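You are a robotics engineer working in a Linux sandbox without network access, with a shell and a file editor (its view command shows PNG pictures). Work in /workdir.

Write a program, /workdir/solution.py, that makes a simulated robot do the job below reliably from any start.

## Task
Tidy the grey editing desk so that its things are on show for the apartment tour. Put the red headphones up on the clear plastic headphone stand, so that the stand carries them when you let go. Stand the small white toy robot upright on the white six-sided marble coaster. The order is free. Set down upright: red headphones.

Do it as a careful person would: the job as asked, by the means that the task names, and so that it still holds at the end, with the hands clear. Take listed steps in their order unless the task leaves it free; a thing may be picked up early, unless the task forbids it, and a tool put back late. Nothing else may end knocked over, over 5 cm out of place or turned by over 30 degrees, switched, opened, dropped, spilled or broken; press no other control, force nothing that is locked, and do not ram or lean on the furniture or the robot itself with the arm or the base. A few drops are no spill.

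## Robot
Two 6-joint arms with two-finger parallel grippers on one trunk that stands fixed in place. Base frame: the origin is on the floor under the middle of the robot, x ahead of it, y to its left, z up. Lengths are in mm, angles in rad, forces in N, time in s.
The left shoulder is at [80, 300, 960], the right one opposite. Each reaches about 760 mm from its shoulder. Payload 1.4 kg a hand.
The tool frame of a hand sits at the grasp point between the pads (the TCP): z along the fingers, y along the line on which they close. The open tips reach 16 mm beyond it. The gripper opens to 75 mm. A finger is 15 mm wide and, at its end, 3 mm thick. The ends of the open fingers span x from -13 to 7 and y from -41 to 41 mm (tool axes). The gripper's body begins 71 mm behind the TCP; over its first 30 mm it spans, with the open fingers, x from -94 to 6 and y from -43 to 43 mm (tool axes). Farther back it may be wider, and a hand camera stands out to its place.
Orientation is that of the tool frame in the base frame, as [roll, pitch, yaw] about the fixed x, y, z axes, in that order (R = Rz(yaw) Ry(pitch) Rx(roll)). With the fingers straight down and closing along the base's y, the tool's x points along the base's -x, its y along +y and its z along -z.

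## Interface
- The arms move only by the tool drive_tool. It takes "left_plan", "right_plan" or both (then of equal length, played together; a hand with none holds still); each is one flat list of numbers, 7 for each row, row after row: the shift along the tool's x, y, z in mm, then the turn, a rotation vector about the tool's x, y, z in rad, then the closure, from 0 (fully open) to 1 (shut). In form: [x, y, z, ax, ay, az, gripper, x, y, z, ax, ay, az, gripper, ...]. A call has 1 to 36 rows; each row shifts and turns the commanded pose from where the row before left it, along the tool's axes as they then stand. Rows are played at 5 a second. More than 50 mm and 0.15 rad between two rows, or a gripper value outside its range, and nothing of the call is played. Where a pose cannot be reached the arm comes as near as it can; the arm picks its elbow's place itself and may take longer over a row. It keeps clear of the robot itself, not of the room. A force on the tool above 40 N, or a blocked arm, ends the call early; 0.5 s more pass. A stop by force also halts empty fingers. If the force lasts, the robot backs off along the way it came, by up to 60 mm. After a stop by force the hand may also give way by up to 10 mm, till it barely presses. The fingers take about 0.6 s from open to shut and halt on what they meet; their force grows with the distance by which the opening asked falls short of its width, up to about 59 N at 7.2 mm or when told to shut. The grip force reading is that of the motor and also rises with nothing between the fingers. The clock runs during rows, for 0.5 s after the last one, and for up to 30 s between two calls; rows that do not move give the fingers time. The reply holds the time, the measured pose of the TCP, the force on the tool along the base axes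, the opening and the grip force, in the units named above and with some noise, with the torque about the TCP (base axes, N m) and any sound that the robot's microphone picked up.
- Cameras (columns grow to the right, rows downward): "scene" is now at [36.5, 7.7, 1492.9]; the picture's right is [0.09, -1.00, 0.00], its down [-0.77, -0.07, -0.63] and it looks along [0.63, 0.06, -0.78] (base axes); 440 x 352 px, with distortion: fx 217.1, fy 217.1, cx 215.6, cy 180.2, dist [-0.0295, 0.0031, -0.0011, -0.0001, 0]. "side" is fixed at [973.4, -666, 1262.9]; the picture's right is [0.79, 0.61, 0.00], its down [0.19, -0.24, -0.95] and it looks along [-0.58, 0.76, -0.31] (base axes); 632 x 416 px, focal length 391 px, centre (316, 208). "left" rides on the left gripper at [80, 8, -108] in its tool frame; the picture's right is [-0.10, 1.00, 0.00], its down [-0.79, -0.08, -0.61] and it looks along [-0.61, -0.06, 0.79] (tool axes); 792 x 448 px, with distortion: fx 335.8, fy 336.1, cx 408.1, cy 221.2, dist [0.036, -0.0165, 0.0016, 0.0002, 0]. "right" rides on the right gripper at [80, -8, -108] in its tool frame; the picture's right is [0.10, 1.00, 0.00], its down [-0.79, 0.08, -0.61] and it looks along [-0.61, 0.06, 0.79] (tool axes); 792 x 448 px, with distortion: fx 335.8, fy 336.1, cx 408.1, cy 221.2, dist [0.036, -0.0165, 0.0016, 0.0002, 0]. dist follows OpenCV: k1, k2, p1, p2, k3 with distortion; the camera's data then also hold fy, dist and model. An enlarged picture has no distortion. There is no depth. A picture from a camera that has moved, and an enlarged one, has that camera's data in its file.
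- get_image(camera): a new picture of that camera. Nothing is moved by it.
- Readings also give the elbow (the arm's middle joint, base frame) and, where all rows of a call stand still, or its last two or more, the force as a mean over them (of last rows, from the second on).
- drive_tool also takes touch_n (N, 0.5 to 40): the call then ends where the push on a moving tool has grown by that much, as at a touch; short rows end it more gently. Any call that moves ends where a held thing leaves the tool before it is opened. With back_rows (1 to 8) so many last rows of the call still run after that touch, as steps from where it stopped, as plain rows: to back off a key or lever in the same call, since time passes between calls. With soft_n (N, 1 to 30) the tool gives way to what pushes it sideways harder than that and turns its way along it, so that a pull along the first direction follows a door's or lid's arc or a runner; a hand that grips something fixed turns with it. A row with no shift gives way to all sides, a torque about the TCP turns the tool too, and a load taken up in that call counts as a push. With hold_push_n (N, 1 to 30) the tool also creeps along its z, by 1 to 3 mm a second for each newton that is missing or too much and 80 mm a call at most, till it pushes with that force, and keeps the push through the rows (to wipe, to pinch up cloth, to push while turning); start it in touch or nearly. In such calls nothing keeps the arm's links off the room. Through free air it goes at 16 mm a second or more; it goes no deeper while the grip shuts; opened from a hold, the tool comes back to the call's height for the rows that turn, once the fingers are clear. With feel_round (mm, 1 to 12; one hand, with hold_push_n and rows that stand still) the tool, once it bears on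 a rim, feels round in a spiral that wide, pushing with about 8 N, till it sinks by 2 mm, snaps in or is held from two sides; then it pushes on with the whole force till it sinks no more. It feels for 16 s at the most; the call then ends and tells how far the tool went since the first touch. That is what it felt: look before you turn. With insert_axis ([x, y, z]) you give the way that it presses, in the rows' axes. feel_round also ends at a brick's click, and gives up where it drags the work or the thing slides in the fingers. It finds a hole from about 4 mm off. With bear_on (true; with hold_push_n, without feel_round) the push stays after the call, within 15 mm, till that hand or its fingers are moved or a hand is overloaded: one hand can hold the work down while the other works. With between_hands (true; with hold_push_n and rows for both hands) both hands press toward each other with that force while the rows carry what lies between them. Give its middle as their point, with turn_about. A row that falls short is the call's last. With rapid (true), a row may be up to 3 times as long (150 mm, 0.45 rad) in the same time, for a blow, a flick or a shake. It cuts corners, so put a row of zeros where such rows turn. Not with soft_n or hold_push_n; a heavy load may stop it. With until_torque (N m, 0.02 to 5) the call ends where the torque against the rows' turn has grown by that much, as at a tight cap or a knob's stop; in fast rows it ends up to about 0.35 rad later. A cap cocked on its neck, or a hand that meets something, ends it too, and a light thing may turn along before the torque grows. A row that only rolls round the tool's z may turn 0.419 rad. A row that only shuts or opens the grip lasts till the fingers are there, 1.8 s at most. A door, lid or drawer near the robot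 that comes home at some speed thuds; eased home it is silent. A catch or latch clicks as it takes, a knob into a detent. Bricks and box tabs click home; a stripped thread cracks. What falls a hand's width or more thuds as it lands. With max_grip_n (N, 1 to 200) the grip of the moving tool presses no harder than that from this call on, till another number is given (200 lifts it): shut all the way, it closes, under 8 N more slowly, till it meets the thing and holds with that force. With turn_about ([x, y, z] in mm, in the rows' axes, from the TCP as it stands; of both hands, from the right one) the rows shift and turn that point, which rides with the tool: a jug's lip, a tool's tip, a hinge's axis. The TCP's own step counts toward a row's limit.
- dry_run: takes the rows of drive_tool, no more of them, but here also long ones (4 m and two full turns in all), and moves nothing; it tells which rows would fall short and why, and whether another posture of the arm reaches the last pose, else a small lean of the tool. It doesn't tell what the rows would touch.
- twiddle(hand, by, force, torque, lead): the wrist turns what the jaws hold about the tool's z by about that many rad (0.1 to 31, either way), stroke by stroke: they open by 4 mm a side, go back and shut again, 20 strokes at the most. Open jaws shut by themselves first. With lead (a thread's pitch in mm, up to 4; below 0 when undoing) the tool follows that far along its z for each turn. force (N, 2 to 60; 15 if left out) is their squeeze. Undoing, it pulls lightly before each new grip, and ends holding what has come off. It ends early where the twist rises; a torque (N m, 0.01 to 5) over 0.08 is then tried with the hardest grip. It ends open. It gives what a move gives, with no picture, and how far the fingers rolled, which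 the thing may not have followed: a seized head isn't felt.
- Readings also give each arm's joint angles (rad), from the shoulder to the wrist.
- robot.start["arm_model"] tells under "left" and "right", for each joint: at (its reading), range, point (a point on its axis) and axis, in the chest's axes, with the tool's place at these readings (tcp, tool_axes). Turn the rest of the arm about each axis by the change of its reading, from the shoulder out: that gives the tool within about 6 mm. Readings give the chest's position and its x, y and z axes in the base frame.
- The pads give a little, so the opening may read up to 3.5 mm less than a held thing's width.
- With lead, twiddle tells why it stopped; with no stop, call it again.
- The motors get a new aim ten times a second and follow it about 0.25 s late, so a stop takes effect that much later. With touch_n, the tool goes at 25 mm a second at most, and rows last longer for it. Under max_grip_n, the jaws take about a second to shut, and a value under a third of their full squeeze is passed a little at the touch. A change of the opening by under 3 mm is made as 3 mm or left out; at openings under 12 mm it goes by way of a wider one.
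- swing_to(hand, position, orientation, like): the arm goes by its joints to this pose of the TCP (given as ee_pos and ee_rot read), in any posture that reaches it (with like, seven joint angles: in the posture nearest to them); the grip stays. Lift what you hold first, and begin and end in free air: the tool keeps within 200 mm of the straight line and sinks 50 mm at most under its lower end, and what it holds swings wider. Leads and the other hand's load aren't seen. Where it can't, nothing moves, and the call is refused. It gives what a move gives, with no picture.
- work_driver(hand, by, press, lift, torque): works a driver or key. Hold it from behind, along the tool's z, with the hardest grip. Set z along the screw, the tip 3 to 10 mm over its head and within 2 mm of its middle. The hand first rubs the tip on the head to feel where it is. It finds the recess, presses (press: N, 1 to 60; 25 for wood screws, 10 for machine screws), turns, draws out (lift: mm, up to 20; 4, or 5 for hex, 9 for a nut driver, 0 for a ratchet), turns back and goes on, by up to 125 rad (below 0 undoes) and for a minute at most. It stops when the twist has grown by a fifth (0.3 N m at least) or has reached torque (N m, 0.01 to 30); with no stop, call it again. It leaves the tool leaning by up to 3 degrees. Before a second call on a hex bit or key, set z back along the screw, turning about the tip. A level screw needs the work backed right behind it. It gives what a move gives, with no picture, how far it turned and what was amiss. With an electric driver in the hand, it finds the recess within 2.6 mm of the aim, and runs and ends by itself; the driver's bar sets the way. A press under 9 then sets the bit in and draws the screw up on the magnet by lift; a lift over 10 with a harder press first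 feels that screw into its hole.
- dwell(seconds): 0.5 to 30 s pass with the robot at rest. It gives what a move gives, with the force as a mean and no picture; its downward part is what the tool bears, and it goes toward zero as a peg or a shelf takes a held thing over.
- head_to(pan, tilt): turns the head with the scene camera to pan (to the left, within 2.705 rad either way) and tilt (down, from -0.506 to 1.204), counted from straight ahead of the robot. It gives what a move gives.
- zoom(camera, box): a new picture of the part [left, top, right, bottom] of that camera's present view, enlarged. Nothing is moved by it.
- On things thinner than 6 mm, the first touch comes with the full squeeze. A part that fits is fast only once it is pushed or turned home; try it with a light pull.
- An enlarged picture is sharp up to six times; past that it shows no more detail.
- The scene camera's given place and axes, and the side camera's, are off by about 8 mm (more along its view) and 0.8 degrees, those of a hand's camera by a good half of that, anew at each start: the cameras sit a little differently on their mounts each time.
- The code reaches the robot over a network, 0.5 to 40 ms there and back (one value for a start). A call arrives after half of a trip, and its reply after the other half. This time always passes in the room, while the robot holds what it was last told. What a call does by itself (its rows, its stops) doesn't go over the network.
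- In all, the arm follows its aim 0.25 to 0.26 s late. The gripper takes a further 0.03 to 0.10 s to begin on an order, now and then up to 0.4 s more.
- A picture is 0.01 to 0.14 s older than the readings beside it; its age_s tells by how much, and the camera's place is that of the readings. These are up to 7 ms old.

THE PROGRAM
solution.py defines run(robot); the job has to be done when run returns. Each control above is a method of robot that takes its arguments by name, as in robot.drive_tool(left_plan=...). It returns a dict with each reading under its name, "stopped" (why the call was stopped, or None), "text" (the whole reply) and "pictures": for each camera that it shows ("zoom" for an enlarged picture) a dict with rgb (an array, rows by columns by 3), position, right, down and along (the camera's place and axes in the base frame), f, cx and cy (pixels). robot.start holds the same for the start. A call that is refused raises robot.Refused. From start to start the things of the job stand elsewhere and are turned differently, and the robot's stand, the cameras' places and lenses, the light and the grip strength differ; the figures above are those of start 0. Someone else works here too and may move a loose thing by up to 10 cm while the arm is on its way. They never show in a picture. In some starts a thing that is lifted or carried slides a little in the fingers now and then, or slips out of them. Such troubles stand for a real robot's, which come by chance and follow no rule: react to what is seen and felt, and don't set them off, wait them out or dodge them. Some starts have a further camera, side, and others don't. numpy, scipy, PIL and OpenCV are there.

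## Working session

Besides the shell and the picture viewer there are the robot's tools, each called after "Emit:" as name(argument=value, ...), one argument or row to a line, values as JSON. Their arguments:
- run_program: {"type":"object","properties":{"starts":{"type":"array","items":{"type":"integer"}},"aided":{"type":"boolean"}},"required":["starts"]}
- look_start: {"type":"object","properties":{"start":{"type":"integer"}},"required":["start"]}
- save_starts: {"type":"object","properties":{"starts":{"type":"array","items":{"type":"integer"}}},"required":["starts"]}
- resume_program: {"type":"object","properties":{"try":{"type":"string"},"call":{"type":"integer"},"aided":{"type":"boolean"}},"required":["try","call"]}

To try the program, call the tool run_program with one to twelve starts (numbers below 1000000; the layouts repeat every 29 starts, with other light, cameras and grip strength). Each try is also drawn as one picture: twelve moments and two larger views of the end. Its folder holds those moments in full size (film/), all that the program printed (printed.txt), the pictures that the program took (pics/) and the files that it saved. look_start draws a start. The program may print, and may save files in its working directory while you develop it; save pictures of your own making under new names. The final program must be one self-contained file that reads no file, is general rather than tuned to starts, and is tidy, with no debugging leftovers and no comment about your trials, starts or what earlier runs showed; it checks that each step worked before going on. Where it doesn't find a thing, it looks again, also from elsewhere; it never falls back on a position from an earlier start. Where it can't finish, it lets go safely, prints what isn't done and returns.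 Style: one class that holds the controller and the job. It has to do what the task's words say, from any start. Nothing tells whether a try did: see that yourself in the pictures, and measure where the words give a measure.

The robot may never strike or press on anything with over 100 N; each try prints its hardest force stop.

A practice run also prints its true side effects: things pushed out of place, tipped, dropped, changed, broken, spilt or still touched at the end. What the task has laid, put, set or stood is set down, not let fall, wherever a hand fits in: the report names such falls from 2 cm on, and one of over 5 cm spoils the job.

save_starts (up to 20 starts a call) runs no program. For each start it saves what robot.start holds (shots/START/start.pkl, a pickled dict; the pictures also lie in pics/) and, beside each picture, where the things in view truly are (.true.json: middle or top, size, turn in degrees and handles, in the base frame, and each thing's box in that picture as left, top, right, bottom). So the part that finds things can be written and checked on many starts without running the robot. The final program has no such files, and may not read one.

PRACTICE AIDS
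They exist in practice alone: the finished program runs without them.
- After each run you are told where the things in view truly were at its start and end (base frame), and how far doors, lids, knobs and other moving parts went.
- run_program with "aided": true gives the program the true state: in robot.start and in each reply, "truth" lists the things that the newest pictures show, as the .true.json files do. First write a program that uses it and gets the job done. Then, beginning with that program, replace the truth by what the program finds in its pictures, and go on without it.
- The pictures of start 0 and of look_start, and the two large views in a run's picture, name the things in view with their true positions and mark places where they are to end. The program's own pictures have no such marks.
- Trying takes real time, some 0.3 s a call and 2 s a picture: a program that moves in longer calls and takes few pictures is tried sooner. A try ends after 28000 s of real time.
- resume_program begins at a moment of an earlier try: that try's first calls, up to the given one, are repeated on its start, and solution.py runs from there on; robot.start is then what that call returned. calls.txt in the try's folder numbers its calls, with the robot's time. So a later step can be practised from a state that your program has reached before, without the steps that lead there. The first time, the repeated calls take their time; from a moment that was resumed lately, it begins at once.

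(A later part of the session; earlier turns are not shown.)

View /workdir/v/end.png

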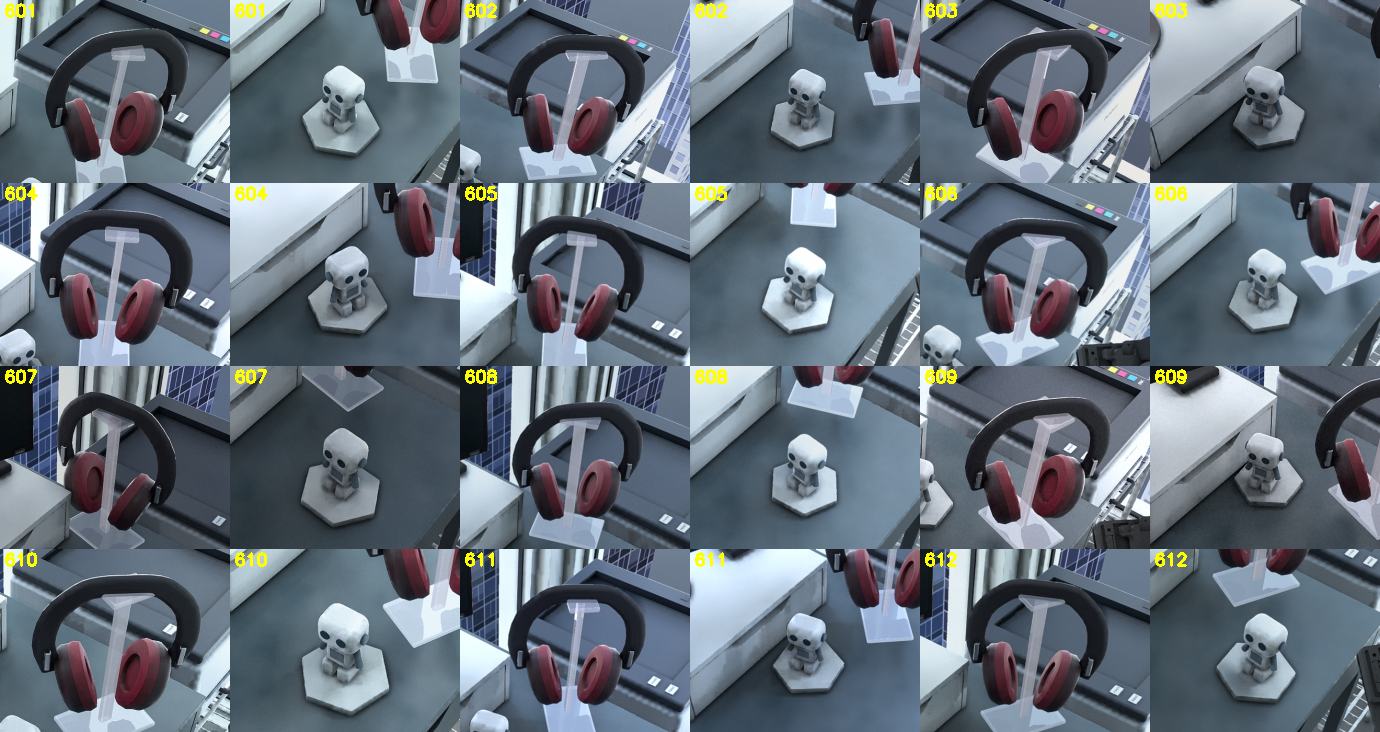

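View /workdir/runs/034_start603/film.png

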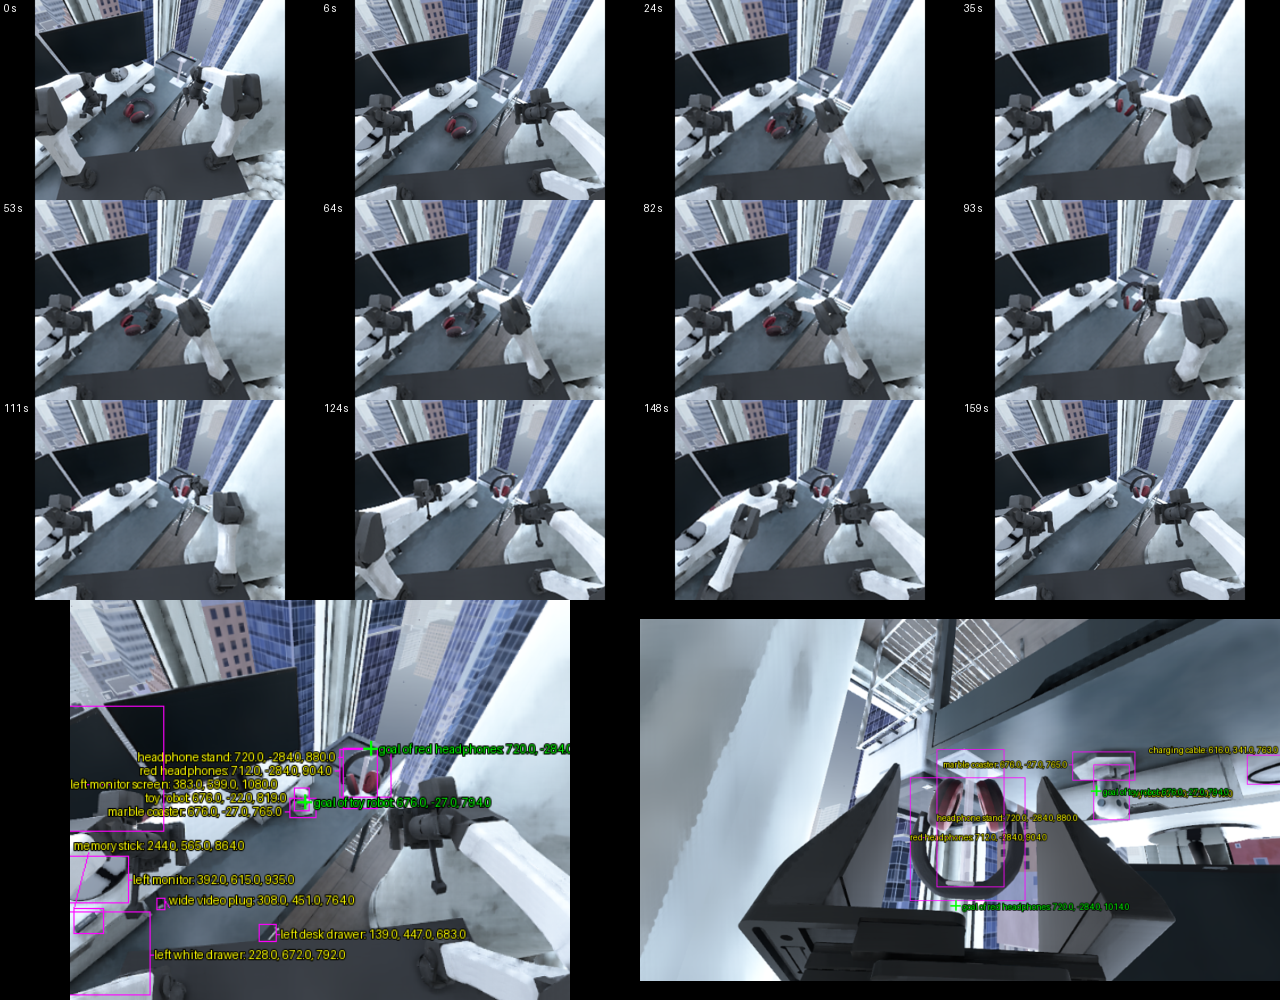

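Emit:
run_program(
  starts=[613,615,617,618,620,622,623,624,626,627,628,629],
)

```text
start 613: the program ran to its end; ended at 103 s after 104 calls; force stops 0; side effects: none; picture: runs/035_start613/film.png
truly, at the start (base frame, mm): red headphones middle [460.0, 63.0, 794.0], turned 45.0 degrees; headphone stand middle [676.0, -272.0, 880.0], turned 105.0 degrees; toy robot middle [709.0, 207.0, 917.0], turned -93.0 degrees; marble coaster middle [655.0, -56.0, 765.0], turned -74.0 degrees; video cable middle [426.0, 469.0, 763.0]; wide video plug middle [308.0, 451.0, 764.0], turned -148.0 degrees; charging cable middle [616.0, 341.0, 763.0]; left monitor middle [392.0, 615.0, 935.0], turned -26.0 degrees; left monitor screen middle [383.0, 599.0, 1080.0], turned to -0.0 degrees (shut -2.0, open 18.0); left desk drawer middle [139.0, 447.0, 683.0], slid to 0.0 (shut 0.0, open 300.0); right monitor middle [779.0, 228.0, 935.0], turned -66.0 degrees; right desk drawer middle [595.0, -9.0, 683.0], slid to 0.0 (shut 0.0, open 180.0); left white drawer middle [228.0, 672.0, 792.0], slid to 0.0 (shut 0.0, open 180.0); right monitor screen middle [762.0, 221.0, 1080.0], turned to -0.0 degrees (shut -2.0, open 18.0); card reader middle [228.0, 692.0, 868.0], turned -57.0 degrees; plug adapter middle [157.0, 666.0, 863.0], turned -20.0 degrees
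truly, at the end (base frame, mm): red headphones middle [674.0, -272.0, 904.0], turned 71.0 degrees; headphone stand middle [676.0, -272.0, 880.0], turned 105.0 degrees; toy robot middle [656.0, -57.0, 819.0], turned -129.0 degrees; marble coaster middle [655.0, -56.0, 765.0], turned -74.0 degrees; wide video plug middle [308.0, 451.0, 764.0], turned -148.0 degrees; memory stick middle [244.0, 565.0, 864.0], turned -41.0 degrees; left monitor screen middle [383.0, 599.0, 1080.0], turned to -0.0 degrees (shut -2.0, open 18.0); left monitor middle [392.0, 615.0, 935.0], turned -26.0 degrees; charging cable middle [616.0, 341.0, 763.0]; left desk drawer middle [139.0, 447.0, 683.0], slid to 0.0 (shut 0.0, open 300.0); left white drawer middle [228.0, 672.0, 792.0], slid to 0.0 (shut 0.0, open 180.0)
truly, parts that move: left monitor screen turns from -2 (shut) to 18 (open) degrees: -0 at the start, -0 to -0 on the way, -0 at the end; left desk drawer slides from 0 (shut) to 300 (open) mm: 0 at the start, 0 to 0 on the way, 0 at the end; right desk drawer slides from 0 (shut) to 180 (open) mm: 0 at the start, 0 to 0 on the way, 0 at the end; left white drawer slides from 0 (shut) to 180 (open) mm: 0 at the start, 0 to 0 on the way, 0 at the end; right monitor screen turns from -2 (shut) to 18 (open) degrees: -0 at the start, -0.1 to -0 on the way, -0.1 at the end; left monitor power button slides from 0 (shut) to 2 (open) mm: -0 at the start, -0 to -0 on the way, -0 at the end; right white drawer slides from 0 (shut) to 180 (open) mm: 0 at the start, 0 to 0 on the way, 0 at the end; right monitor power button slides from 0 (shut) to 2 (open) mm: -0 at the start, -0 to -0 on the way, -0 at the end
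Done: the headphones on the stand.
Done: the toy on the coaster.

start 615: the program ran to its end; ended at 101 s after 102 calls; force stops 0; side effects: none; picture: runs/035_start615/film.png
truly, at the start (base frame, mm): red headphones middle [425.0, 28.0, 794.0], turned 45.0 degrees; headphone stand middle [690.0, -279.0, 880.0], turned -18.0 degrees; toy robot middle [674.0, 172.0, 917.0], turned -93.0 degrees; marble coaster middle [643.0, -89.0, 765.0], turned 140.0 degrees; wide video plug middle [273.0, 416.0, 764.0], turned -148.0 degrees; charging cable middle [580.0, 306.0, 763.0]; left monitor middle [356.0, 580.0, 935.0], turned -26.0 degrees; memory stick middle [208.0, 530.0, 864.0], turned -41.0 degrees; left monitor screen middle [347.0, 563.0, 1080.0], turned to -0.0 degrees (shut -2.0, open 18.0); right desk drawer middle [560.0, -45.0, 683.0], slid to 0.0 (shut 0.0, open 180.0); right monitor middle [744.0, 192.0, 935.0], turned -66.0 degrees; right monitor screen middle [726.0, 186.0, 1080.0], turned to -0.0 degrees (shut -2.0, open 18.0); left white drawer middle [192.0, 637.0, 792.0], slid to 0.0 (shut 0.0, open 180.0); card reader middle [192.0, 656.0, 868.0], turned -57.0 degrees; right white drawer middle [759.0, 70.0, 792.0], slid to 0.0 (shut 0.0, open 180.0)
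truly, at the end (base frame, mm): red headphones middle [689.0, -279.0, 904.0], turned 95.0 degrees; headphone stand middle [690.0, -279.0, 880.0], turned -18.0 degrees; toy robot middle [643.0, -91.0, 819.0], turned -130.0 degrees; marble coaster middle [643.0, -89.0, 765.0], turned 140.0 degrees; wide video plug middle [273.0, 416.0, 764.0], turned -148.0 degrees; left monitor screen middle [347.0, 563.0, 1080.0], turned to -0.0 degrees (shut -2.0, open 18.0); memory stick middle [208.0, 530.0, 864.0], turned -41.0 degrees; left monitor middle [356.0, 580.0, 935.0], turned -26.0 degrees; charging cable middle [580.0, 306.0, 763.0]; left white drawer middle [192.0, 637.0, 792.0], slid to 0.0 (shut 0.0, open 180.0); right monitor screen middle [726.0, 186.0, 1080.0], turned to -0.1 degrees (shut -2.0, open 18.0); right desk drawer middle [560.0, -45.0, 683.0], slid to 0.0 (shut 0.0, open 180.0); right monitor middle [744.0, 192.0, 935.0], turned -66.0 degrees
truly, parts that move: left monitor screen turns from -2 (shut) to 18 (open) degrees: -0 at the start, -0 to -0 on the way, -0 at the end; right desk drawer slides from 0 (shut) to 180 (open) mm: 0 at the start, 0 to 0 on the way, 0 at the end; right monitor screen turns from -2 (shut) to 18 (open) degrees: -0 at the start, -0.1 to -0 on the way, -0.1 at the end; left white drawer slides from 0 (shut) to 180 (open) mm: 0 at the start, 0 to 0 on the way, 0 at the end; right white drawer slides from 0 (shut) to 180 (open) mm: 0 at the start, 0 to 0 on the way, 0 at the end; left monitor power button slides from 0 (shut) to 2 (open) mm: -0 at the start, -0 to -0 on the way, -0 at the end; right monitor power button slides from 0 (shut) to 2 (open) mm: -0 at the start, -0 to -0 on the way, -0 at the end; printer print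 button slides from 0 (shut) to 2 (open) mm: -0 at the start, -0 to -0 on the way, -0 at the end
Done: the headphones on the stand.
Done: the toy on the coaster.

start 617: the program ran to its end; ended at 99 s after 103 calls; force stops 0; side effects: none; picture: runs/035_start617/film.png
truly, at the start (base frame, mm): red headphones middle [425.0, 28.0, 794.0], turned 45.0 degrees; headphone stand middle [643.0, -308.0, 880.0], turned -38.0 degrees; toy robot middle [674.0, 172.0, 917.0], turned -93.0 degrees; marble coaster middle [619.0, -76.0, 765.0], turned 152.0 degrees; wide video plug middle [273.0, 416.0, 764.0], turned -148.0 degrees; left monitor power button middle [562.0, 442.0, 936.0], slid to -0.0 (shut 0.0, open 2.0); charging cable middle [580.0, 306.0, 763.0]; left monitor middle [356.0, 580.0, 935.0], turned -26.0 degrees; memory stick middle [208.0, 530.0, 864.0], turned -41.0 degrees; left monitor screen middle [347.0, 563.0, 1080.0], turned to -0.0 degrees (shut -2.0, open 18.0); right desk drawer middle [560.0, -45.0, 683.0], slid to 0.0 (shut 0.0, open 180.0); right monitor middle [744.0, 192.0, 935.0], turned -66.0 degrees; right monitor screen middle [726.0, 186.0, 1080.0], turned to -0.0 degrees (shut -2.0, open 18.0); left white drawer middle [192.0, 637.0, 792.0], slid to 0.0 (shut 0.0, open 180.0); card reader middle [192.0, 656.0, 868.0], turned -57.0 degrees; plug adapter middle [122.0, 631.0, 863.0], turned -20.0 degrees
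truly, at the end (base frame, mm): red headphones middle [646.0, -310.0, 905.0], turned 82.0 degrees; headphone stand middle [643.0, -308.0, 880.0], turned -38.0 degrees; toy robot middle [619.0, -76.0, 819.0], turned -129.0 degrees; marble coaster middle [619.0, -76.0, 765.0], turned 152.0 degrees; wide video plug middle [273.0, 416.0, 764.0], turned -148.0 degrees; left monitor screen middle [347.0, 563.0, 1080.0], turned to -0.0 degrees (shut -2.0, open 18.0); memory stick middle [208.0, 530.0, 864.0], turned -41.0 degrees; left monitor middle [356.0, 580.0, 935.0], turned -26.0 degrees; charging cable middle [580.0, 306.0, 763.0]; card reader middle [192.0, 656.0, 868.0], turned -57.0 degrees; left white drawer middle [192.0, 637.0, 792.0], slid to 0.0 (shut 0.0, open 180.0); plug adapter middle [122.0, 631.0, 863.0], turned -20.0 degrees; right monitor screen middle [726.0, 186.0, 1080.0], turned to -0.1 degrees (shut -2.0, open 18.0); right desk drawer middle [560.0, -45.0, 683.0], slid to 0.0 (shut 0.0, open 180.0); right monitor middle [744.0, 192.0, 935.0], turned -66.0 degrees
truly, parts that move: left monitor power button slides from 0 (shut) to 2 (open) mm: -0 at the start, -0 to -0 on the way, -0 at the end; left monitor screen turns from -2 (shut) to 18 (open) degrees: -0 at the start, -0 to -0 on the way, -0 at the end; right desk drawer slides from 0 (shut) to 180 (open) mm: 0 at the start, 0 to 0 on the way, 0 at the end; right monitor screen turns from -2 (shut) to 18 (open) degrees: -0 at the start, -0.1 to -0 on the way, -0.1 at the end; left white drawer slides from 0 (shut) to 180 (open) mm: 0 at the start, 0 to 0 on the way, 0 at the end; right white drawer slides from 0 (shut) to 180 (open) mm: 0 at the start, 0 to 0 on the way, 0 at the end;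 right monitor power button slides from 0 (shut) to 2 (open) mm: -0 at the start, -0 to -0 on the way, -0 at the end; printer print button slides from 0 (shut) to 2 (open) mm: -0 at the start, -0 to -0 on the way, -0 at the end
Done: the headphones on the stand.
Done: the toy on the coaster.

start 618: the program ran to its end; ended at 103 s after 100 calls; force stops 0; side effects: none; picture: runs/035_start618/film.png
truly, at the start (base frame, mm): red headphones middle [425.0, 28.0, 794.0], turned 45.0 degrees; headphone stand middle [721.0, -250.0, 880.0], turned 62.0 degrees; toy robot middle [674.0, 172.0, 917.0], turned -93.0 degrees; marble coaster middle [584.0, -122.0, 765.0], turned 136.0 degrees; wide video plug middle [273.0, 416.0, 764.0], turned -148.0 degrees; left monitor power button middle [562.0, 442.0, 936.0], slid to -0.0 (shut 0.0, open 2.0); left monitor middle [356.0, 580.0, 935.0], turned -26.0 degrees; memory stick middle [208.0, 530.0, 864.0], turned -41.0 degrees; left monitor screen middle [347.0, 563.0, 1080.0], turned to -0.0 degrees (shut -2.0, open 18.0); right desk drawer middle [560.0, -45.0, 683.0], slid to 0.0 (shut 0.0, open 180.0); right monitor middle [744.0, 192.0, 935.0], turned -66.0 degrees; left desk drawer middle [104.0, 411.0, 683.0], slid to 0.0 (shut 0.0, open 300.0); right monitor screen middle [726.0, 186.0, 1080.0], turned to -0.0 degrees (shut -2.0, open 18.0); left white drawer middle [192.0, 637.0, 792.0], slid to 0.0 (shut 0.0, open 180.0); card reader middle [192.0, 656.0, 868.0], turned -57.0 degrees; right white drawer middle [759.0, 70.0, 792.0], slid to 0.0 (shut 0.0, open 180.0)
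truly, at the end (base frame, mm): red headphones middle [723.0, -251.0, 906.0], turned 80.0 degrees; headphone stand middle [721.0, -250.0, 880.0], turned 62.0 degrees; toy robot middle [588.0, -125.0, 819.0], turned -139.0 degrees; marble coaster middle [584.0, -122.0, 765.0], turned 136.0 degrees; wide video plug middle [273.0, 416.0, 764.0], turned -148.0 degrees; left monitor screen middle [347.0, 563.0, 1080.0], turned to -0.0 degrees (shut -2.0, open 18.0); memory stick middle [208.0, 530.0, 864.0], turned -41.0 degrees; left monitor middle [356.0, 580.0, 935.0], turned -26.0 degrees; charging cable middle [580.0, 306.0, 763.0]; card reader middle [192.0, 656.0, 868.0], turned -57.0 degrees; left desk drawer middle [104.0, 411.0, 683.0], slid to 0.0 (shut 0.0, open 300.0); left white drawer middle [192.0, 637.0, 792.0], slid to 0.0 (shut 0.0, open 180.0); right monitor screen middle [726.0, 186.0, 1080.0], turned to -0.1 degrees (shut -2.0, open 18.0); right desk drawer middle [560.0, -45.0, 683.0], slid to 0.0 (shut 0.0, open 180.0)
truly, parts that move: left monitor power button slides from 0 (shut) to 2 (open) mm: -0 at the start, -0 to -0 on the way, -0 at the end; left monitor screen turns from -2 (shut) to 18 (open) degrees: -0 at the start, -0 to -0 on the way, -0 at the end; right desk drawer slides from 0 (shut) to 180 (open) mm: 0 at the start, 0 to 0 on the way, 0 at the end; left desk drawer slides from 0 (shut) to 300 (open) mm: 0 at the start, 0 to 0 on the way, 0 at the end; right monitor screen turns from -2 (shut) to 18 (open) degrees: -0 at the start, -0.1 to -0 on the way, -0.1 at the end; left white drawer slides from 0 (shut) to 180 (open) mm: 0 at the start, 0 to 0 on the way, 0 at the end; right white drawer slides from 0 (shut) to 180 (open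) mm: 0 at the start, 0 to 0 on the way, 0 at the end; right monitor power button slides from 0 (shut) to 2 (open) mm: -0 at the start, -0 to -0 on the way, -0 at the end
Done: the headphones on the stand.
Done: the toy on the coaster.

start 620: the program ran to its end; ended at 104 s after 102 calls; force stops 0; side effects: none; picture: runs/035_start620/film.png
truly, at the start (base frame, mm): red headphones middle [460.0, 63.0, 794.0], turned 45.0 degrees; headphone stand middle [744.0, -250.0, 880.0], turned 101.0 degrees; toy robot middle [709.0, 207.0, 917.0], turned -93.0 degrees; marble coaster middle [619.0, -107.0, 765.0], turned -34.0 degrees; wide video plug middle [378.0, 467.0, 764.0], turned 144.0 degrees; video cable middle [426.0, 469.0, 763.0]; wide video plug middle [308.0, 451.0, 764.0], turned -148.0 degrees; charging cable middle [616.0, 341.0, 763.0]; memory stick middle [244.0, 565.0, 864.0], turned -41.0 degrees; left monitor middle [392.0, 615.0, 935.0], turned -26.0 degrees; left monitor screen middle [383.0, 599.0, 1080.0], turned to -0.0 degrees (shut -2.0, open 18.0); left desk drawer middle [139.0, 447.0, 683.0], slid to 0.0 (shut 0.0, open 300.0); right monitor middle [779.0, 228.0, 935.0], turned -66.0 degrees; right desk drawer middle [595.0, -9.0, 683.0], slid to 0.0 (shut 0.0, open 180.0); left white drawer middle [228.0, 672.0, 792.0], slid to 0.0 (shut 0.0, open 180.0); right monitor screen middle [762.0, 221.0, 1080.0], turned to -0.0 degrees (shut -2.0, open 18.0)
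truly, at the end (base frame, mm): red headphones middle [741.0, -250.0, 905.0], turned 81.0 degrees; headphone stand middle [744.0, -250.0, 880.0], turned 101.0 degrees; toy robot middle [622.0, -113.0, 819.0], turned -140.0 degrees; marble coaster middle [619.0, -107.0, 765.0], turned -34.0 degrees; wide video plug middle [308.0, 451.0, 764.0], turned -148.0 degrees; wide video plug middle [378.0, 467.0, 764.0], turned 144.0 degrees; video cable middle [426.0, 469.0, 763.0]; memory stick middle [244.0, 565.0, 864.0], turned -41.0 degrees; left monitor screen middle [383.0, 599.0, 1080.0], turned to -0.0 degrees (shut -2.0, open 18.0); left monitor middle [392.0, 615.0, 935.0], turned -26.0 degrees; charging cable middle [616.0, 341.0, 763.0]; left desk drawer middle [139.0, 447.0, 683.0], slid to 0.0 (shut 0.0, open 300.0); card reader middle [228.0, 692.0, 868.0], turned -57.0 degrees; left white drawer middle [228.0, 672.0, 792.0], slid to 0.0 (shut 0.0, open 180.0)
truly, parts that move: left monitor screen turns from -2 (shut) to 18 (open) degrees: -0 at the start, -0 to -0 on the way, -0 at the end; left desk drawer slides from 0 (shut) to 300 (open) mm: 0 at the start, 0 to 0 on the way, 0 at the end; right desk drawer slides from 0 (shut) to 180 (open) mm: 0 at the start, 0 to 0 on the way, 0 at the end; left white drawer slides from 0 (shut) to 180 (open) mm: 0 at the start, 0 to 0 on the way, 0 at the end; right monitor screen turns from -2 (shut) to 18 (open) degrees: -0 at the start, -0.1 to -0 on the way, -0.1 at the end; printer power button slides from 0 (shut) to 2 (open) mm: -0 at the start, -0 to -0 on the way, -0 at the end; left monitor power button slides from 0 (shut) to 2 (open) mm: -0 at the start, -0 to -0 on the way, -0 at the end; right white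 drawer slides from 0 (shut) to 180 (open) mm: 0 at the start, 0 to 0 on the way, 0 at the end
Done: the headphones on the stand.
Done: the toy on the coaster.

start 622: the program ran to its end; ended at 107 s after 97 calls; force stops 0; side effects: none; picture: runs/035_start622/film.png
truly, at the start (base frame, mm): red headphones middle [425.0, 28.0, 794.0], turned 45.0 degrees; headphone stand middle [711.0, -250.0, 880.0], turned 104.0 degrees; toy robot middle [674.0, 172.0, 917.0], turned -93.0 degrees; marble coaster middle [624.0, -105.0, 765.0], turned 52.0 degrees; power adapter middle [472.0, 348.0, 771.0], turned 125.0 degrees; video cable middle [390.0, 434.0, 763.0]; wide video plug middle [343.0, 432.0, 764.0], turned 144.0 degrees; wide video plug middle [273.0, 416.0, 764.0], turned -148.0 degrees; charging cable middle [580.0, 306.0, 763.0]; left monitor middle [356.0, 580.0, 935.0], turned -26.0 degrees; memory stick middle [208.0, 530.0, 864.0], turned -41.0 degrees; left monitor screen middle [347.0, 563.0, 1080.0], turned to -0.0 degrees (shut -2.0, open 18.0); right desk drawer middle [560.0, -45.0, 683.0], slid to 0.0 (shut 0.0, open 180.0); right monitor middle [744.0, 192.0, 935.0], turned -66.0 degrees; left desk drawer middle [104.0, 411.0, 683.0], slid to 0.0 (shut 0.0, open 300.0); right monitor screen middle [726.0, 186.0, 1080.0], turned to -0.0 degrees (shut -2.0, open 18.0)
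truly, at the end (base frame, mm): red headphones middle [712.0, -250.0, 906.0], turned 79.0 degrees; headphone stand middle [711.0, -250.0, 880.0], turned 104.0 degrees; toy robot middle [624.0, -103.0, 819.0], turned -132.0 degrees; marble coaster middle [624.0, -105.0, 765.0], turned 52.0 degrees; wide video plug middle [273.0, 416.0, 764.0], turned -148.0 degrees; wide video plug middle [343.0, 432.0, 764.0], turned 144.0 degrees; video cable middle [390.0, 434.0, 763.0]; power adapter middle [472.0, 348.0, 771.0], turned 125.0 degrees; left monitor screen middle [347.0, 563.0, 1080.0], turned to -0.0 degrees (shut -2.0, open 18.0); memory stick middle [208.0, 530.0, 864.0], turned -41.0 degrees; left monitor middle [356.0, 580.0, 935.0], turned -26.0 degrees; charging cable middle [580.0, 306.0, 763.0]; card reader middle [192.0, 656.0, 868.0], turned -57.0 degrees; left desk drawer middle [104.0, 411.0, 683.0], slid to 0.0 (shut 0.0, open 300.0); left white drawer middle [192.0, 637.0, 792.0], slid to 0.0 (shut 0.0, open 180.0); plug adapter middle [122.0, 631.0, 863.0], turned -20.0 degrees
truly, parts that move: left monitor screen turns from -2 (shut) to 18 (open) degrees: -0 at the start, -0 to -0 on the way, -0 at the end; right desk drawer slides from 0 (shut) to 180 (open) mm: 0 at the start, 0 to 0 on the way, 0 at the end; left desk drawer slides from 0 (shut) to 300 (open) mm: 0 at the start, 0 to 0 on the way, 0 at the end; right monitor screen turns from -2 (shut) to 18 (open) degrees: -0 at the start, -0.1 to -0 on the way, -0.1 at the end; left white drawer slides from 0 (shut) to 180 (open) mm: 0 at the start, 0 to 0 on the way, 0 at the end; left monitor power button slides from 0 (shut) to 2 (open) mm: -0 at the start, -0 to -0 on the way, -0 at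 the end; right monitor power button slides from 0 (shut) to 2 (open) mm: -0 at the start, -0 to -0 on the way, -0 at the end; right white drawer slides from 0 (shut) to 180 (open) mm: 0 at the start, 0 to 0 on the way, 0 at the end
Done: the headphones on the stand.
Done: the toy on the coaster.

start 623: the program ran to its end; ended at 103 s after 101 calls; force stops 0; side effects: none; picture: runs/035_start623/film.png
truly, at the start (base frame, mm): red headphones middle [425.0, 28.0, 794.0], turned 45.0 degrees; headphone stand middle [618.0, -242.0, 880.0], turned -24.0 degrees; toy robot middle [674.0, 172.0, 917.0], turned -93.0 degrees; marble coaster middle [673.0, -92.0, 765.0], turned -12.0 degrees; wide video plug middle [273.0, 416.0, 764.0], turned -148.0 degrees; left monitor middle [356.0, 580.0, 935.0], turned -26.0 degrees; memory stick middle [208.0, 530.0, 864.0], turned -41.0 degrees; left monitor screen middle [347.0, 563.0, 1080.0], turned to -0.0 degrees (shut -2.0, open 18.0); right desk drawer middle [560.0, -45.0, 683.0], slid to 0.0 (shut 0.0, open 180.0); right monitor middle [744.0, 192.0, 935.0], turned -66.0 degrees; left desk drawer middle [104.0, 411.0, 683.0], slid to 0.0 (shut 0.0, open 300.0); right monitor screen middle [726.0, 186.0, 1080.0], turned to -0.0 degrees (shut -2.0, open 18.0); left white drawer middle [192.0, 637.0, 792.0], slid to 0.0 (shut 0.0, open 180.0); card reader middle [192.0, 656.0, 868.0], turned -57.0 degrees; printer power button middle [794.0, -391.0, 777.0], slid to -0.0 (shut 0.0, open 2.0); plug adapter middle [122.0, 631.0, 863.0], turned -20.0 degrees
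truly, at the end (base frame, mm): red headphones middle [616.0, -241.0, 904.0], turned 94.0 degrees; headphone stand middle [618.0, -242.0, 880.0], turned -24.0 degrees; toy robot middle [669.0, -86.0, 819.0], turned -132.0 degrees; marble coaster middle [673.0, -92.0, 765.0], turned -12.0 degrees; wide video plug middle [273.0, 416.0, 764.0], turned -148.0 degrees; left monitor screen middle [347.0, 563.0, 1080.0], turned to -0.0 degrees (shut -2.0, open 18.0); memory stick middle [208.0, 530.0, 864.0], turned -41.0 degrees; left monitor middle [356.0, 580.0, 935.0], turned -26.0 degrees; charging cable middle [580.0, 306.0, 763.0]; card reader middle [192.0, 656.0, 868.0], turned -57.0 degrees; left white drawer middle [192.0, 637.0, 792.0], slid to 0.0 (shut 0.0, open 180.0); right monitor screen middle [726.0, 186.0, 1080.0], turned to -0.1 degrees (shut -2.0, open 18.0); right desk drawer middle [560.0, -45.0, 683.0], slid to 0.0 (shut 0.0, open 180.0); right monitor middle [744.0, 192.0, 935.0], turned -66.0 degrees
truly, parts that move: left monitor screen turns from -2 (shut) to 18 (open) degrees: -0 at the start, -0 to -0 on the way, -0 at the end; right desk drawer slides from 0 (shut) to 180 (open) mm: 0 at the start, 0 to 0 on the way, 0 at the end; left desk drawer slides from 0 (shut) to 300 (open) mm: 0 at the start, 0 to 0 on the way, 0 at the end; right monitor screen turns from -2 (shut) to 18 (open) degrees: -0 at the start, -0.1 to -0 on the way, -0.1 at the end; left white drawer slides from 0 (shut) to 180 (open) mm: 0 at the start, 0 to 0 on the way, 0 at the end; printer power button slides from 0 (shut) to 2 (open) mm: -0 at the start, -0 to -0 on the way, -0 at the end; left monitor power button slides from 0 (shut) to 2 (open) mm: -0 at the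 start, -0 to -0 on the way, -0 at the end; right white drawer slides from 0 (shut) to 180 (open) mm: 0 at the start, 0 to 0 on the way, 0 at the end
Done: the headphones on the stand.
Done: the toy on the coaster.

start 624: the program ran to its end; ended at 113 s after 105 calls; force stops 0; side effects: none; picture: runs/035_start624/film.png
truly, at the start (base frame, mm): red headphones middle [460.0, 63.0, 794.0], turned 45.0 degrees; headphone stand middle [733.0, -235.0, 880.0], turned 45.0 degrees; toy robot middle [709.0, 207.0, 917.0], turned -93.0 degrees; marble coaster middle [652.0, -95.0, 765.0], turned -134.0 degrees; power adapter middle [507.0, 384.0, 771.0], turned 125.0 degrees; video cable middle [426.0, 469.0, 763.0]; wide video plug middle [308.0, 451.0, 764.0], turned -148.0 degrees; charging cable middle [616.0, 341.0, 763.0]; memory stick middle [244.0, 565.0, 864.0], turned -41.0 degrees; left monitor middle [392.0, 615.0, 935.0], turned -26.0 degrees; left monitor screen middle [383.0, 599.0, 1080.0], turned to -0.0 degrees (shut -2.0, open 18.0); left desk drawer middle [139.0, 447.0, 683.0], slid to 0.0 (shut 0.0, open 300.0); right monitor middle [779.0, 228.0, 935.0], turned -66.0 degrees; right desk drawer middle [595.0, -9.0, 683.0], slid to 0.0 (shut 0.0, open 180.0); left white drawer middle [228.0, 672.0, 792.0], slid to 0.0 (shut 0.0, open 180.0); right monitor screen middle [762.0, 221.0, 1080.0], turned to -0.0 degrees (shut -2.0, open 18.0)
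truly, at the end (base frame, mm): red headphones middle [732.0, -234.0, 906.0], turned 92.0 degrees; headphone stand middle [733.0, -235.0, 880.0], turned 45.0 degrees; toy robot middle [657.0, -94.0, 819.0], turned -132.0 degrees; marble coaster middle [652.0, -95.0, 765.0], turned -134.0 degrees; wide video plug middle [308.0, 451.0, 764.0], turned -148.0 degrees; video cable middle [426.0, 469.0, 763.0]; memory stick middle [244.0, 565.0, 864.0], turned -41.0 degrees; power adapter middle [507.0, 384.0, 771.0], turned 125.0 degrees; left monitor screen middle [383.0, 599.0, 1080.0], turned to -0.0 degrees (shut -2.0, open 18.0); left monitor middle [392.0, 615.0, 935.0], turned -26.0 degrees; charging cable middle [616.0, 341.0, 763.0]; left desk drawer middle [139.0, 447.0, 683.0], slid to 0.0 (shut 0.0, open 300.0); card reader middle [228.0, 692.0, 868.0], turned -57.0 degrees; left white drawer middle [228.0, 672.0, 792.0], slid to 0.0 (shut 0.0, open 180.0)
truly, parts that move: left monitor screen turns from -2 (shut) to 18 (open) degrees: -0 at the start, -0 to -0 on the way, -0 at the end; left desk drawer slides from 0 (shut) to 300 (open) mm: 0 at the start, 0 to 0 on the way, 0 at the end; right desk drawer slides from 0 (shut) to 180 (open) mm: 0 at the start, 0 to 0 on the way, 0 at the end; left white drawer slides from 0 (shut) to 180 (open) mm: 0 at the start, 0 to 0 on the way, 0 at the end; right monitor screen turns from -2 (shut) to 18 (open) degrees: -0 at the start, -0.1 to -0 on the way, -0.1 at the end; left monitor power button slides from 0 (shut) to 2 (open) mm: -0 at the start, -0 to -0 on the way, -0 at the end; right white drawer slides from 0 (shut) to 180 (open) mm: 0 at the start, 0 to 0 on the way, 0 at the end; right monitor power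 button slides from 0 (shut) to 2 (open) mm: -0 at the start, -0 to -0 on the way, -0 at the end
Done: the headphones on the stand.
Done: the toy on the coaster.

start 626: the program ran to its end; ended at 101 s after 100 calls; force stops 0; side effects: none; picture: runs/035_start626/film.png
truly, at the start (base frame, mm): red headphones middle [460.0, -7.0, 794.0], turned 45.0 degrees; headphone stand middle [754.0, -236.0, 880.0], turned 27.0 degrees; toy robot middle [709.0, 136.0, 917.0], turned -93.0 degrees; marble coaster middle [581.0, -183.0, 765.0], turned 127.0 degrees; video cable middle [426.0, 398.0, 763.0]; wide video plug middle [308.0, 380.0, 764.0], turned -148.0 degrees; left monitor middle [392.0, 544.0, 935.0], turned -26.0 degrees; charging cable middle [616.0, 270.0, 763.0]; left monitor screen middle [383.0, 528.0, 1080.0], turned to -0.0 degrees (shut -2.0, open 18.0); left desk drawer middle [139.0, 376.0, 683.0], slid to 0.0 (shut 0.0, open 300.0); left white drawer middle [228.0, 601.0, 792.0], slid to 0.0 (shut 0.0, open 180.0); right desk drawer middle [595.0, -80.0, 683.0], slid to 0.0 (shut 0.0, open 180.0); right monitor middle [779.0, 157.0, 935.0], turned -66.0 degrees; right monitor screen middle [762.0, 150.0, 1080.0], turned to -0.0 degrees (shut -2.0, open 18.0)
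truly, at the end (base frame, mm): red headphones middle [754.0, -236.0, 904.0], turned 92.0 degrees; headphone stand middle [754.0, -236.0, 880.0], turned 27.0 degrees; toy robot middle [583.0, -181.0, 819.0], turned -153.0 degrees; marble coaster middle [581.0, -183.0, 765.0], turned 127.0 degrees; wide video plug middle [308.0, 380.0, 764.0], turned -148.0 degrees; memory stick middle [244.0, 495.0, 864.0], turned -41.0 degrees; left monitor screen middle [383.0, 528.0, 1080.0], turned to -0.0 degrees (shut -2.0, open 18.0); left monitor middle [392.0, 544.0, 935.0], turned -26.0 degrees; left white drawer middle [228.0, 601.0, 792.0], slid to 0.0 (shut 0.0, open 180.0); left desk drawer middle [139.0, 376.0, 683.0], slid to 0.0 (shut 0.0, open 300.0); charging cable middle [616.0, 270.0, 763.0]; right desk drawer middle [595.0, -80.0, 683.0], slid to 0.0 (shut 0.0, open 180.0)
truly, parts that move: left monitor screen turns from -2 (shut) to 18 (open) degrees: -0 at the start, -0 to -0 on the way, -0 at the end; left desk drawer slides from 0 (shut) to 300 (open) mm: 0 at the start, 0 to 0 on the way, 0 at the end; left white drawer slides from 0 (shut) to 180 (open) mm: 0 at the start, 0 to 0 on the way, 0 at the end; right desk drawer slides from 0 (shut) to 180 (open) mm: 0 at the start, 0 to 0 on the way, 0 at the end; right monitor screen turns from -2 (shut) to 18 (open) degrees: -0 at the start, -0.1 to -0 on the way, -0.1 at the end; left monitor power button slides from 0 (shut) to 2 (open) mm: -0 at the start, -0 to -0 on the way, -0 at the end; right white drawer slides from 0 (shut) to 180 (open) mm: 0 at the start, 0 to 0 on the way, 0 at the end; right monitor power button slides from 0 (shut) to 2 (open) mm: -0 at the start, -0 to -0 on the way, -0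 at the end
Done: the headphones on the stand.
Done: the toy on the coaster.

start 627: the program ran to its end; ended at 100 s after 99 calls; force stops 0; side effects: none; picture: runs/035_start627/film.png
truly, at the start (base frame, mm): red headphones middle [425.0, 28.0, 794.0], turned 45.0 degrees; headphone stand middle [692.0, -216.0, 880.0], turned -22.0 degrees; toy robot middle [674.0, 172.0, 917.0], turned -93.0 degrees; marble coaster middle [588.0, -102.0, 765.0], turned -127.0 degrees; wide video plug middle [273.0, 416.0, 764.0], turned -148.0 degrees; left monitor middle [356.0, 580.0, 935.0], turned -26.0 degrees; memory stick middle [208.0, 530.0, 864.0], turned -41.0 degrees; left monitor screen middle [347.0, 563.0, 1080.0], turned to -0.0 degrees (shut -2.0, open 18.0); right desk drawer middle [560.0, -45.0, 683.0], slid to 0.0 (shut 0.0, open 180.0); right monitor middle [744.0, 192.0, 935.0], turned -66.0 degrees; left desk drawer middle [104.0, 411.0, 683.0], slid to 0.0 (shut 0.0, open 300.0); right monitor screen middle [726.0, 186.0, 1080.0], turned to -0.0 degrees (shut -2.0, open 18.0); left white drawer middle [192.0, 637.0, 792.0], slid to 0.0 (shut 0.0, open 180.0); card reader middle [192.0, 656.0, 868.0], turned -57.0 degrees; plug adapter middle [122.0, 631.0, 863.0], turned -20.0 degrees; right white drawer middle [759.0, 70.0, 792.0], slid to 0.0 (shut 0.0, open 180.0)
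truly, at the end (base frame, mm): red headphones middle [691.0, -216.0, 904.0], turned 94.0 degrees; headphone stand middle [692.0, -216.0, 880.0], turned -22.0 degrees; toy robot middle [592.0, -102.0, 819.0], turned -139.0 degrees; marble coaster middle [588.0, -102.0, 765.0], turned -127.0 degrees; wide video plug middle [273.0, 416.0, 764.0], turned -148.0 degrees; left monitor screen middle [347.0, 563.0, 1080.0], turned to -0.0 degrees (shut -2.0, open 18.0); memory stick middle [208.0, 530.0, 864.0], turned -41.0 degrees; left monitor middle [356.0, 580.0, 935.0], turned -26.0 degrees; charging cable middle [580.0, 306.0, 763.0]; card reader middle [192.0, 656.0, 868.0], turned -57.0 degrees; left white drawer middle [192.0, 637.0, 792.0], slid to 0.0 (shut 0.0, open 180.0); right monitor screen middle [726.0, 186.0, 1080.0], turned to -0.1 degrees (shut -2.0, open 18.0); right desk drawer middle [560.0, -45.0, 683.0], slid to 0.0 (shut 0.0, open 180.0)
truly, parts that move: left monitor screen turns from -2 (shut) to 18 (open) degrees: -0 at the start, -0 to -0 on the way, -0 at the end; right desk drawer slides from 0 (shut) to 180 (open) mm: 0 at the start, 0 to 0 on the way, 0 at the end; left desk drawer slides from 0 (shut) to 300 (open) mm: 0 at the start, 0 to 0 on the way, 0 at the end; right monitor screen turns from -2 (shut) to 18 (open) degrees: -0 at the start, -0.1 to -0 on the way, -0.1 at the end; left white drawer slides from 0 (shut) to 180 (open) mm: 0 at the start, 0 to 0 on the way, 0 at the end; right white drawer slides from 0 (shut) to 180 (open) mm: 0 at the start, 0 to 0 on the way, 0 at the end; left monitor power button slides from 0 (shut) to 2 (open) mm: -0 at the start, -0 to -0 on the way, -0 at the end; right monitor power button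 slides from 0 (shut) to 2 (open) mm: -0 at the start, -0 to -0 on the way, -0 at the end
Done: the headphones on the stand.
Done: the toy on the coaster.

start 628: the program ran to its end; ended at 236 s after 216 calls; force stops 0; side effects: none; picture: runs/035_start628/film.png
truly, at the start (base frame, mm): red headphones middle [460.0, -7.0, 794.0], turned 45.0 degrees; headphone stand middle [757.0, -323.0, 880.0], turned 64.0 degrees; toy robot middle [709.0, 136.0, 917.0], turned -93.0 degrees; marble coaster middle [694.0, -150.0, 765.0], turned 177.0 degrees; wide video plug middle [308.0, 380.0, 764.0], turned -148.0 degrees; left monitor middle [392.0, 544.0, 935.0], turned -26.0 degrees; charging cable middle [616.0, 270.0, 763.0]; left monitor screen middle [383.0, 528.0, 1080.0], turned to -0.0 degrees (shut -2.0, open 18.0); left desk drawer middle [139.0, 376.0, 683.0], slid to 0.0 (shut 0.0, open 300.0); right desk drawer middle [595.0, -80.0, 683.0], slid to 0.0 (shut 0.0, open 180.0); left white drawer middle [228.0, 601.0, 792.0], slid to 0.0 (shut 0.0, open 180.0); card reader middle [228.0, 621.0, 868.0], turned -57.0 degrees; right monitor middle [779.0, 157.0, 935.0], turned -66.0 degrees; right monitor screen middle [762.0, 150.0, 1080.0], turned to -0.0 degrees (shut -2.0, open 18.0)
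truly, at the end (base frame, mm): red headphones middle [752.0, -322.0, 904.0], turned 78.0 degrees; headphone stand middle [757.0, -323.0, 880.0], turned 64.0 degrees; toy robot middle [698.0, -151.0, 819.0], turned -72.0 degrees; marble coaster middle [694.0, -150.0, 765.0], turned 177.0 degrees; memory stick middle [244.0, 495.0, 864.0], turned -41.0 degrees; wide video plug middle [308.0, 380.0, 764.0], turned -148.0 degrees; left monitor screen middle [383.0, 528.0, 1080.0], turned to -0.0 degrees (shut -2.0, open 18.0); left monitor middle [392.0, 544.0, 935.0], turned -26.0 degrees; left white drawer middle [228.0, 601.0, 792.0], slid to 0.0 (shut 0.0, open 180.0); left desk drawer middle [139.0, 376.0, 683.0], slid to 0.0 (shut 0.0, open 300.0); charging cable middle [616.0, 270.0, 763.0]; right desk drawer middle [595.0, -80.0, 683.0], slid to 0.0 (shut 0.0, open 180.0)
truly, parts that move: left monitor screen turns from -2 (shut) to 18 (open) degrees: -0 at the start, -0 to -0 on the way, -0 at the end; left desk drawer slides from 0 (shut) to 300 (open) mm: 0 at the start, 0 to 0 on the way, 0 at the end; right desk drawer slides from 0 (shut) to 180 (open) mm: 0 at the start, 0 to 0 on the way, 0 at the end; left white drawer slides from 0 (shut) to 180 (open) mm: 0 at the start, 0 to 0 on the way, 0 at the end; right monitor screen turns from -2 (shut) to 18 (open) degrees: -0 at the start, -0.1 to -0 on the way, -0.1 at the end; left monitor power button slides from 0 (shut) to 2 (open) mm: -0 at the start, -0 to -0 on the way, -0 at the end; right white drawer slides from 0 (shut) to 180 (open) mm: 0 at the start, 0 to 0 on the way, 0 at the end; right monitor power button slides from 0 (shut) to 2 (open) mm: -0 at the start, -0 to -0 on the way, -0 at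 the end
Setback with the headphones: the load slipped out of the fingers.
Setback with the headphones: the load slipped out of the fingers.
Done: the headphones on the stand.
Done: the toy on the coaster.

start 629: the program ran to its end; ended at 326 s after 247 calls; force stops 0; side effects: none; picture: runs/035_start629/film.png
truly, at the start (base frame, mm): red headphones middle [460.0, -7.0, 794.0], turned 45.0 degrees; headphone stand middle [797.0, -272.0, 880.0], turned -171.0 degrees; toy robot middle [709.0, 136.0, 917.0], turned -93.0 degrees; marble coaster middle [640.0, -185.0, 765.0], turned 124.0 degrees; wide video plug middle [308.0, 380.0, 764.0], turned -148.0 degrees; left monitor middle [392.0, 544.0, 935.0], turned -26.0 degrees; memory stick middle [244.0, 495.0, 864.0], turned -41.0 degrees; charging cable middle [616.0, 270.0, 763.0]; left monitor screen middle [383.0, 528.0, 1080.0], turned to -0.0 degrees (shut -2.0, open 18.0); left desk drawer middle [139.0, 376.0, 683.0], slid to 0.0 (shut 0.0, open 300.0); right desk drawer middle [595.0, -80.0, 683.0], slid to 0.0 (shut 0.0, open 180.0); left white drawer middle [228.0, 601.0, 792.0], slid to 0.0 (shut 0.0, open 180.0); right monitor middle [779.0, 157.0, 935.0], turned -66.0 degrees; right monitor screen middle [762.0, 150.0, 1080.0], turned to -0.0 degrees (shut -2.0, open 18.0)
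truly, at the end (base frame, mm): red headphones middle [793.0, -269.0, 904.0], turned 87.0 degrees; headphone stand middle [797.0, -272.0, 880.0], turned -171.0 degrees; toy robot middle [573.0, -128.0, 819.0], turned -68.0 degrees; marble coaster middle [564.0, -134.0, 765.0], turned 125.0 degrees; memory stick middle [244.0, 495.0, 864.0], turned -41.0 degrees; left monitor screen middle [383.0, 528.0, 1080.0], turned to -0.0 degrees (shut -2.0, open 18.0); wide video plug middle [308.0, 380.0, 764.0], turned -148.0 degrees; left monitor middle [392.0, 544.0, 935.0], turned -26.0 degrees; video cable middle [426.0, 398.0, 763.0]; power adapter middle [507.0, 313.0, 771.0], turned 125.0 degrees; slim charging plug middle [511.0, 362.0, 764.0], turned 176.0 degrees; card reader middle [228.0, 621.0, 868.0], turned -57.0 degrees; left white drawer middle [228.0, 601.0, 792.0], slid to 0.0 (shut 0.0, open 180.0); left desk drawer middle [139.0, 376.0, 683.0], slid to 0.0 (shut 0.0, open 300.0); charging cable middle [616.0, 270.0, 763.0]; right desk drawer middle [595.0, -80.0, 683.0], slid to 0.0 (shut 0.0, open 180.0)
truly, parts that move: left monitor screen turns from -2 (shut) to 18 (open) degrees: -0 at the start, -0 to -0 on the way, -0 at the end; left desk drawer slides from 0 (shut) to 300 (open) mm: 0 at the start, 0 to 0 on the way, 0 at the end; right desk drawer slides from 0 (shut) to 180 (open) mm: 0 at the start, 0 to 0 on the way, 0 at the end; left white drawer slides from 0 (shut) to 180 (open) mm: 0 at the start, 0 to 0 on the way, 0 at the end; right monitor screen turns from -2 (shut) to 18 (open) degrees: -0 at the start, -0.1 to -0 on the way, -0.1 at the end; left monitor power button slides from 0 (shut) to 2 (open) mm: -0 at the start, -0 to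 -0 on the way, -0 at the end; right white drawer slides from 0 (shut) to 180 (open) mm: 0 at the start, 0 to 0 on the way, 0 at the end; right monitor power button slides from 0 (shut) to 2 (open) mm: -0 at the start, -0 to -0 on the way, -0 at the end
Setback with the toy: the load slipped out of the fingers.
Setback with the toy: the load slipped out of the fingers.
Setback with the toy: the load slipped out of the fingers.
Done: the headphones on the stand.
Done: the toy on the coaster.
```

```bash
cd /workdir && cat runs/035_start629/printed.txt | tail -8; wc -l runs/035_start629/calls.txt; ls runs/035_start629/pics | grep -v json | tr '\n' ' '; head -5 runs/035_start629/calls.txt | cut -c1-200
```

```text
Setback with the toy: the load slipped out of the fingers.
Setback with the toy: the load slipped out of the fingers.
Setback with the toy: the load slipped out of the fingers.
Done: the headphones on the stand.
Done: the toy on the coaster.
247 runs/035_start629/calls.txt
000_left.png 000_right.png 000_scene.png 000_side.png 005_scene.png 006_zoom.png 007_zoom.png 008_zoom.png 009_zoom.png 010_zoom.png 011_zoom.png 013_zoom.png 014_zoom.png 016_zoom.png 017_right.png 020_right.png 022_right.png 028_zoom.png 031_zoom.png 033_zoom.png 036_zoom.png 038_zoom.png 040_zoom.png 043_zoom.png 045_zoom.png 047_zoom.png 049_zoom.png 052_zoom.png 054_zoom.png 064_zoom.png 069_zoom.png 070_zoom.png 071_zoom.png 072_zoom.png 074_zoom.png 075_zoom.png 076_zoom.png 077_zoom.png 080_zoom.png 081_left.png 083_left.png 086_left.png 092_zoom.png 093_left.png 099_zoom.png 100_zoom.png 101_zoom.png 102_zoom.png 103_zoom.png 107_zoom.png 108_right.png 110_right.png 112_right.png 118_zoom.png 119_right.png 124_zoom.png 125_zoom.png 126_zoom.png 127_zoom.png 128_zoom.png 129_zoom.png 131_zoom.png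 135_zoom.png 136_right.png 138_right.png 140_right.png 147_zoom.png 148_right.png 150_zoom.png 151_right.png 153_zoom.png 154_right.png 158_zoom.png 159_right.png 169_zoom.png 170_zoom.png 171_zoom.png 172_zoom.png 174_zoom.png 175_left.png 178_left.png 180_left.png 188_zoom.png 189_zoom.png 190_zoom.png 191_zoom.png 192_zoom.png 195_zoom.png 196_left.png 199_left.png 201_left.png 207_zoom.png 208_left.png 210_zoom.png 211_left.png 214_zoom.png 215_left.png 217_zoom.png 218_left.png 221_zoom.png 222_left.png 225_zoom.png 226_left.png 237_zoom.png 238_zoom.png 239_zoom.png 240_zoom.png 243_zoom.png 244_right.png 246_right.png 248_right.png 255_zoom.png 256_right.png 258_zoom.png 259_right.png 261_zoom.png 262_right.png 264_zoom.png 265_right.png 273_zoom.png 274_right.png 279_zoom.png 280_zoom.png 281_zoom.png 282_zoom.png 1 2.4 s drive_tool
2 4.7 s drive_tool
3 5.8 s head_to
4 5.8 s get_image
5 7.3 s zoom
```

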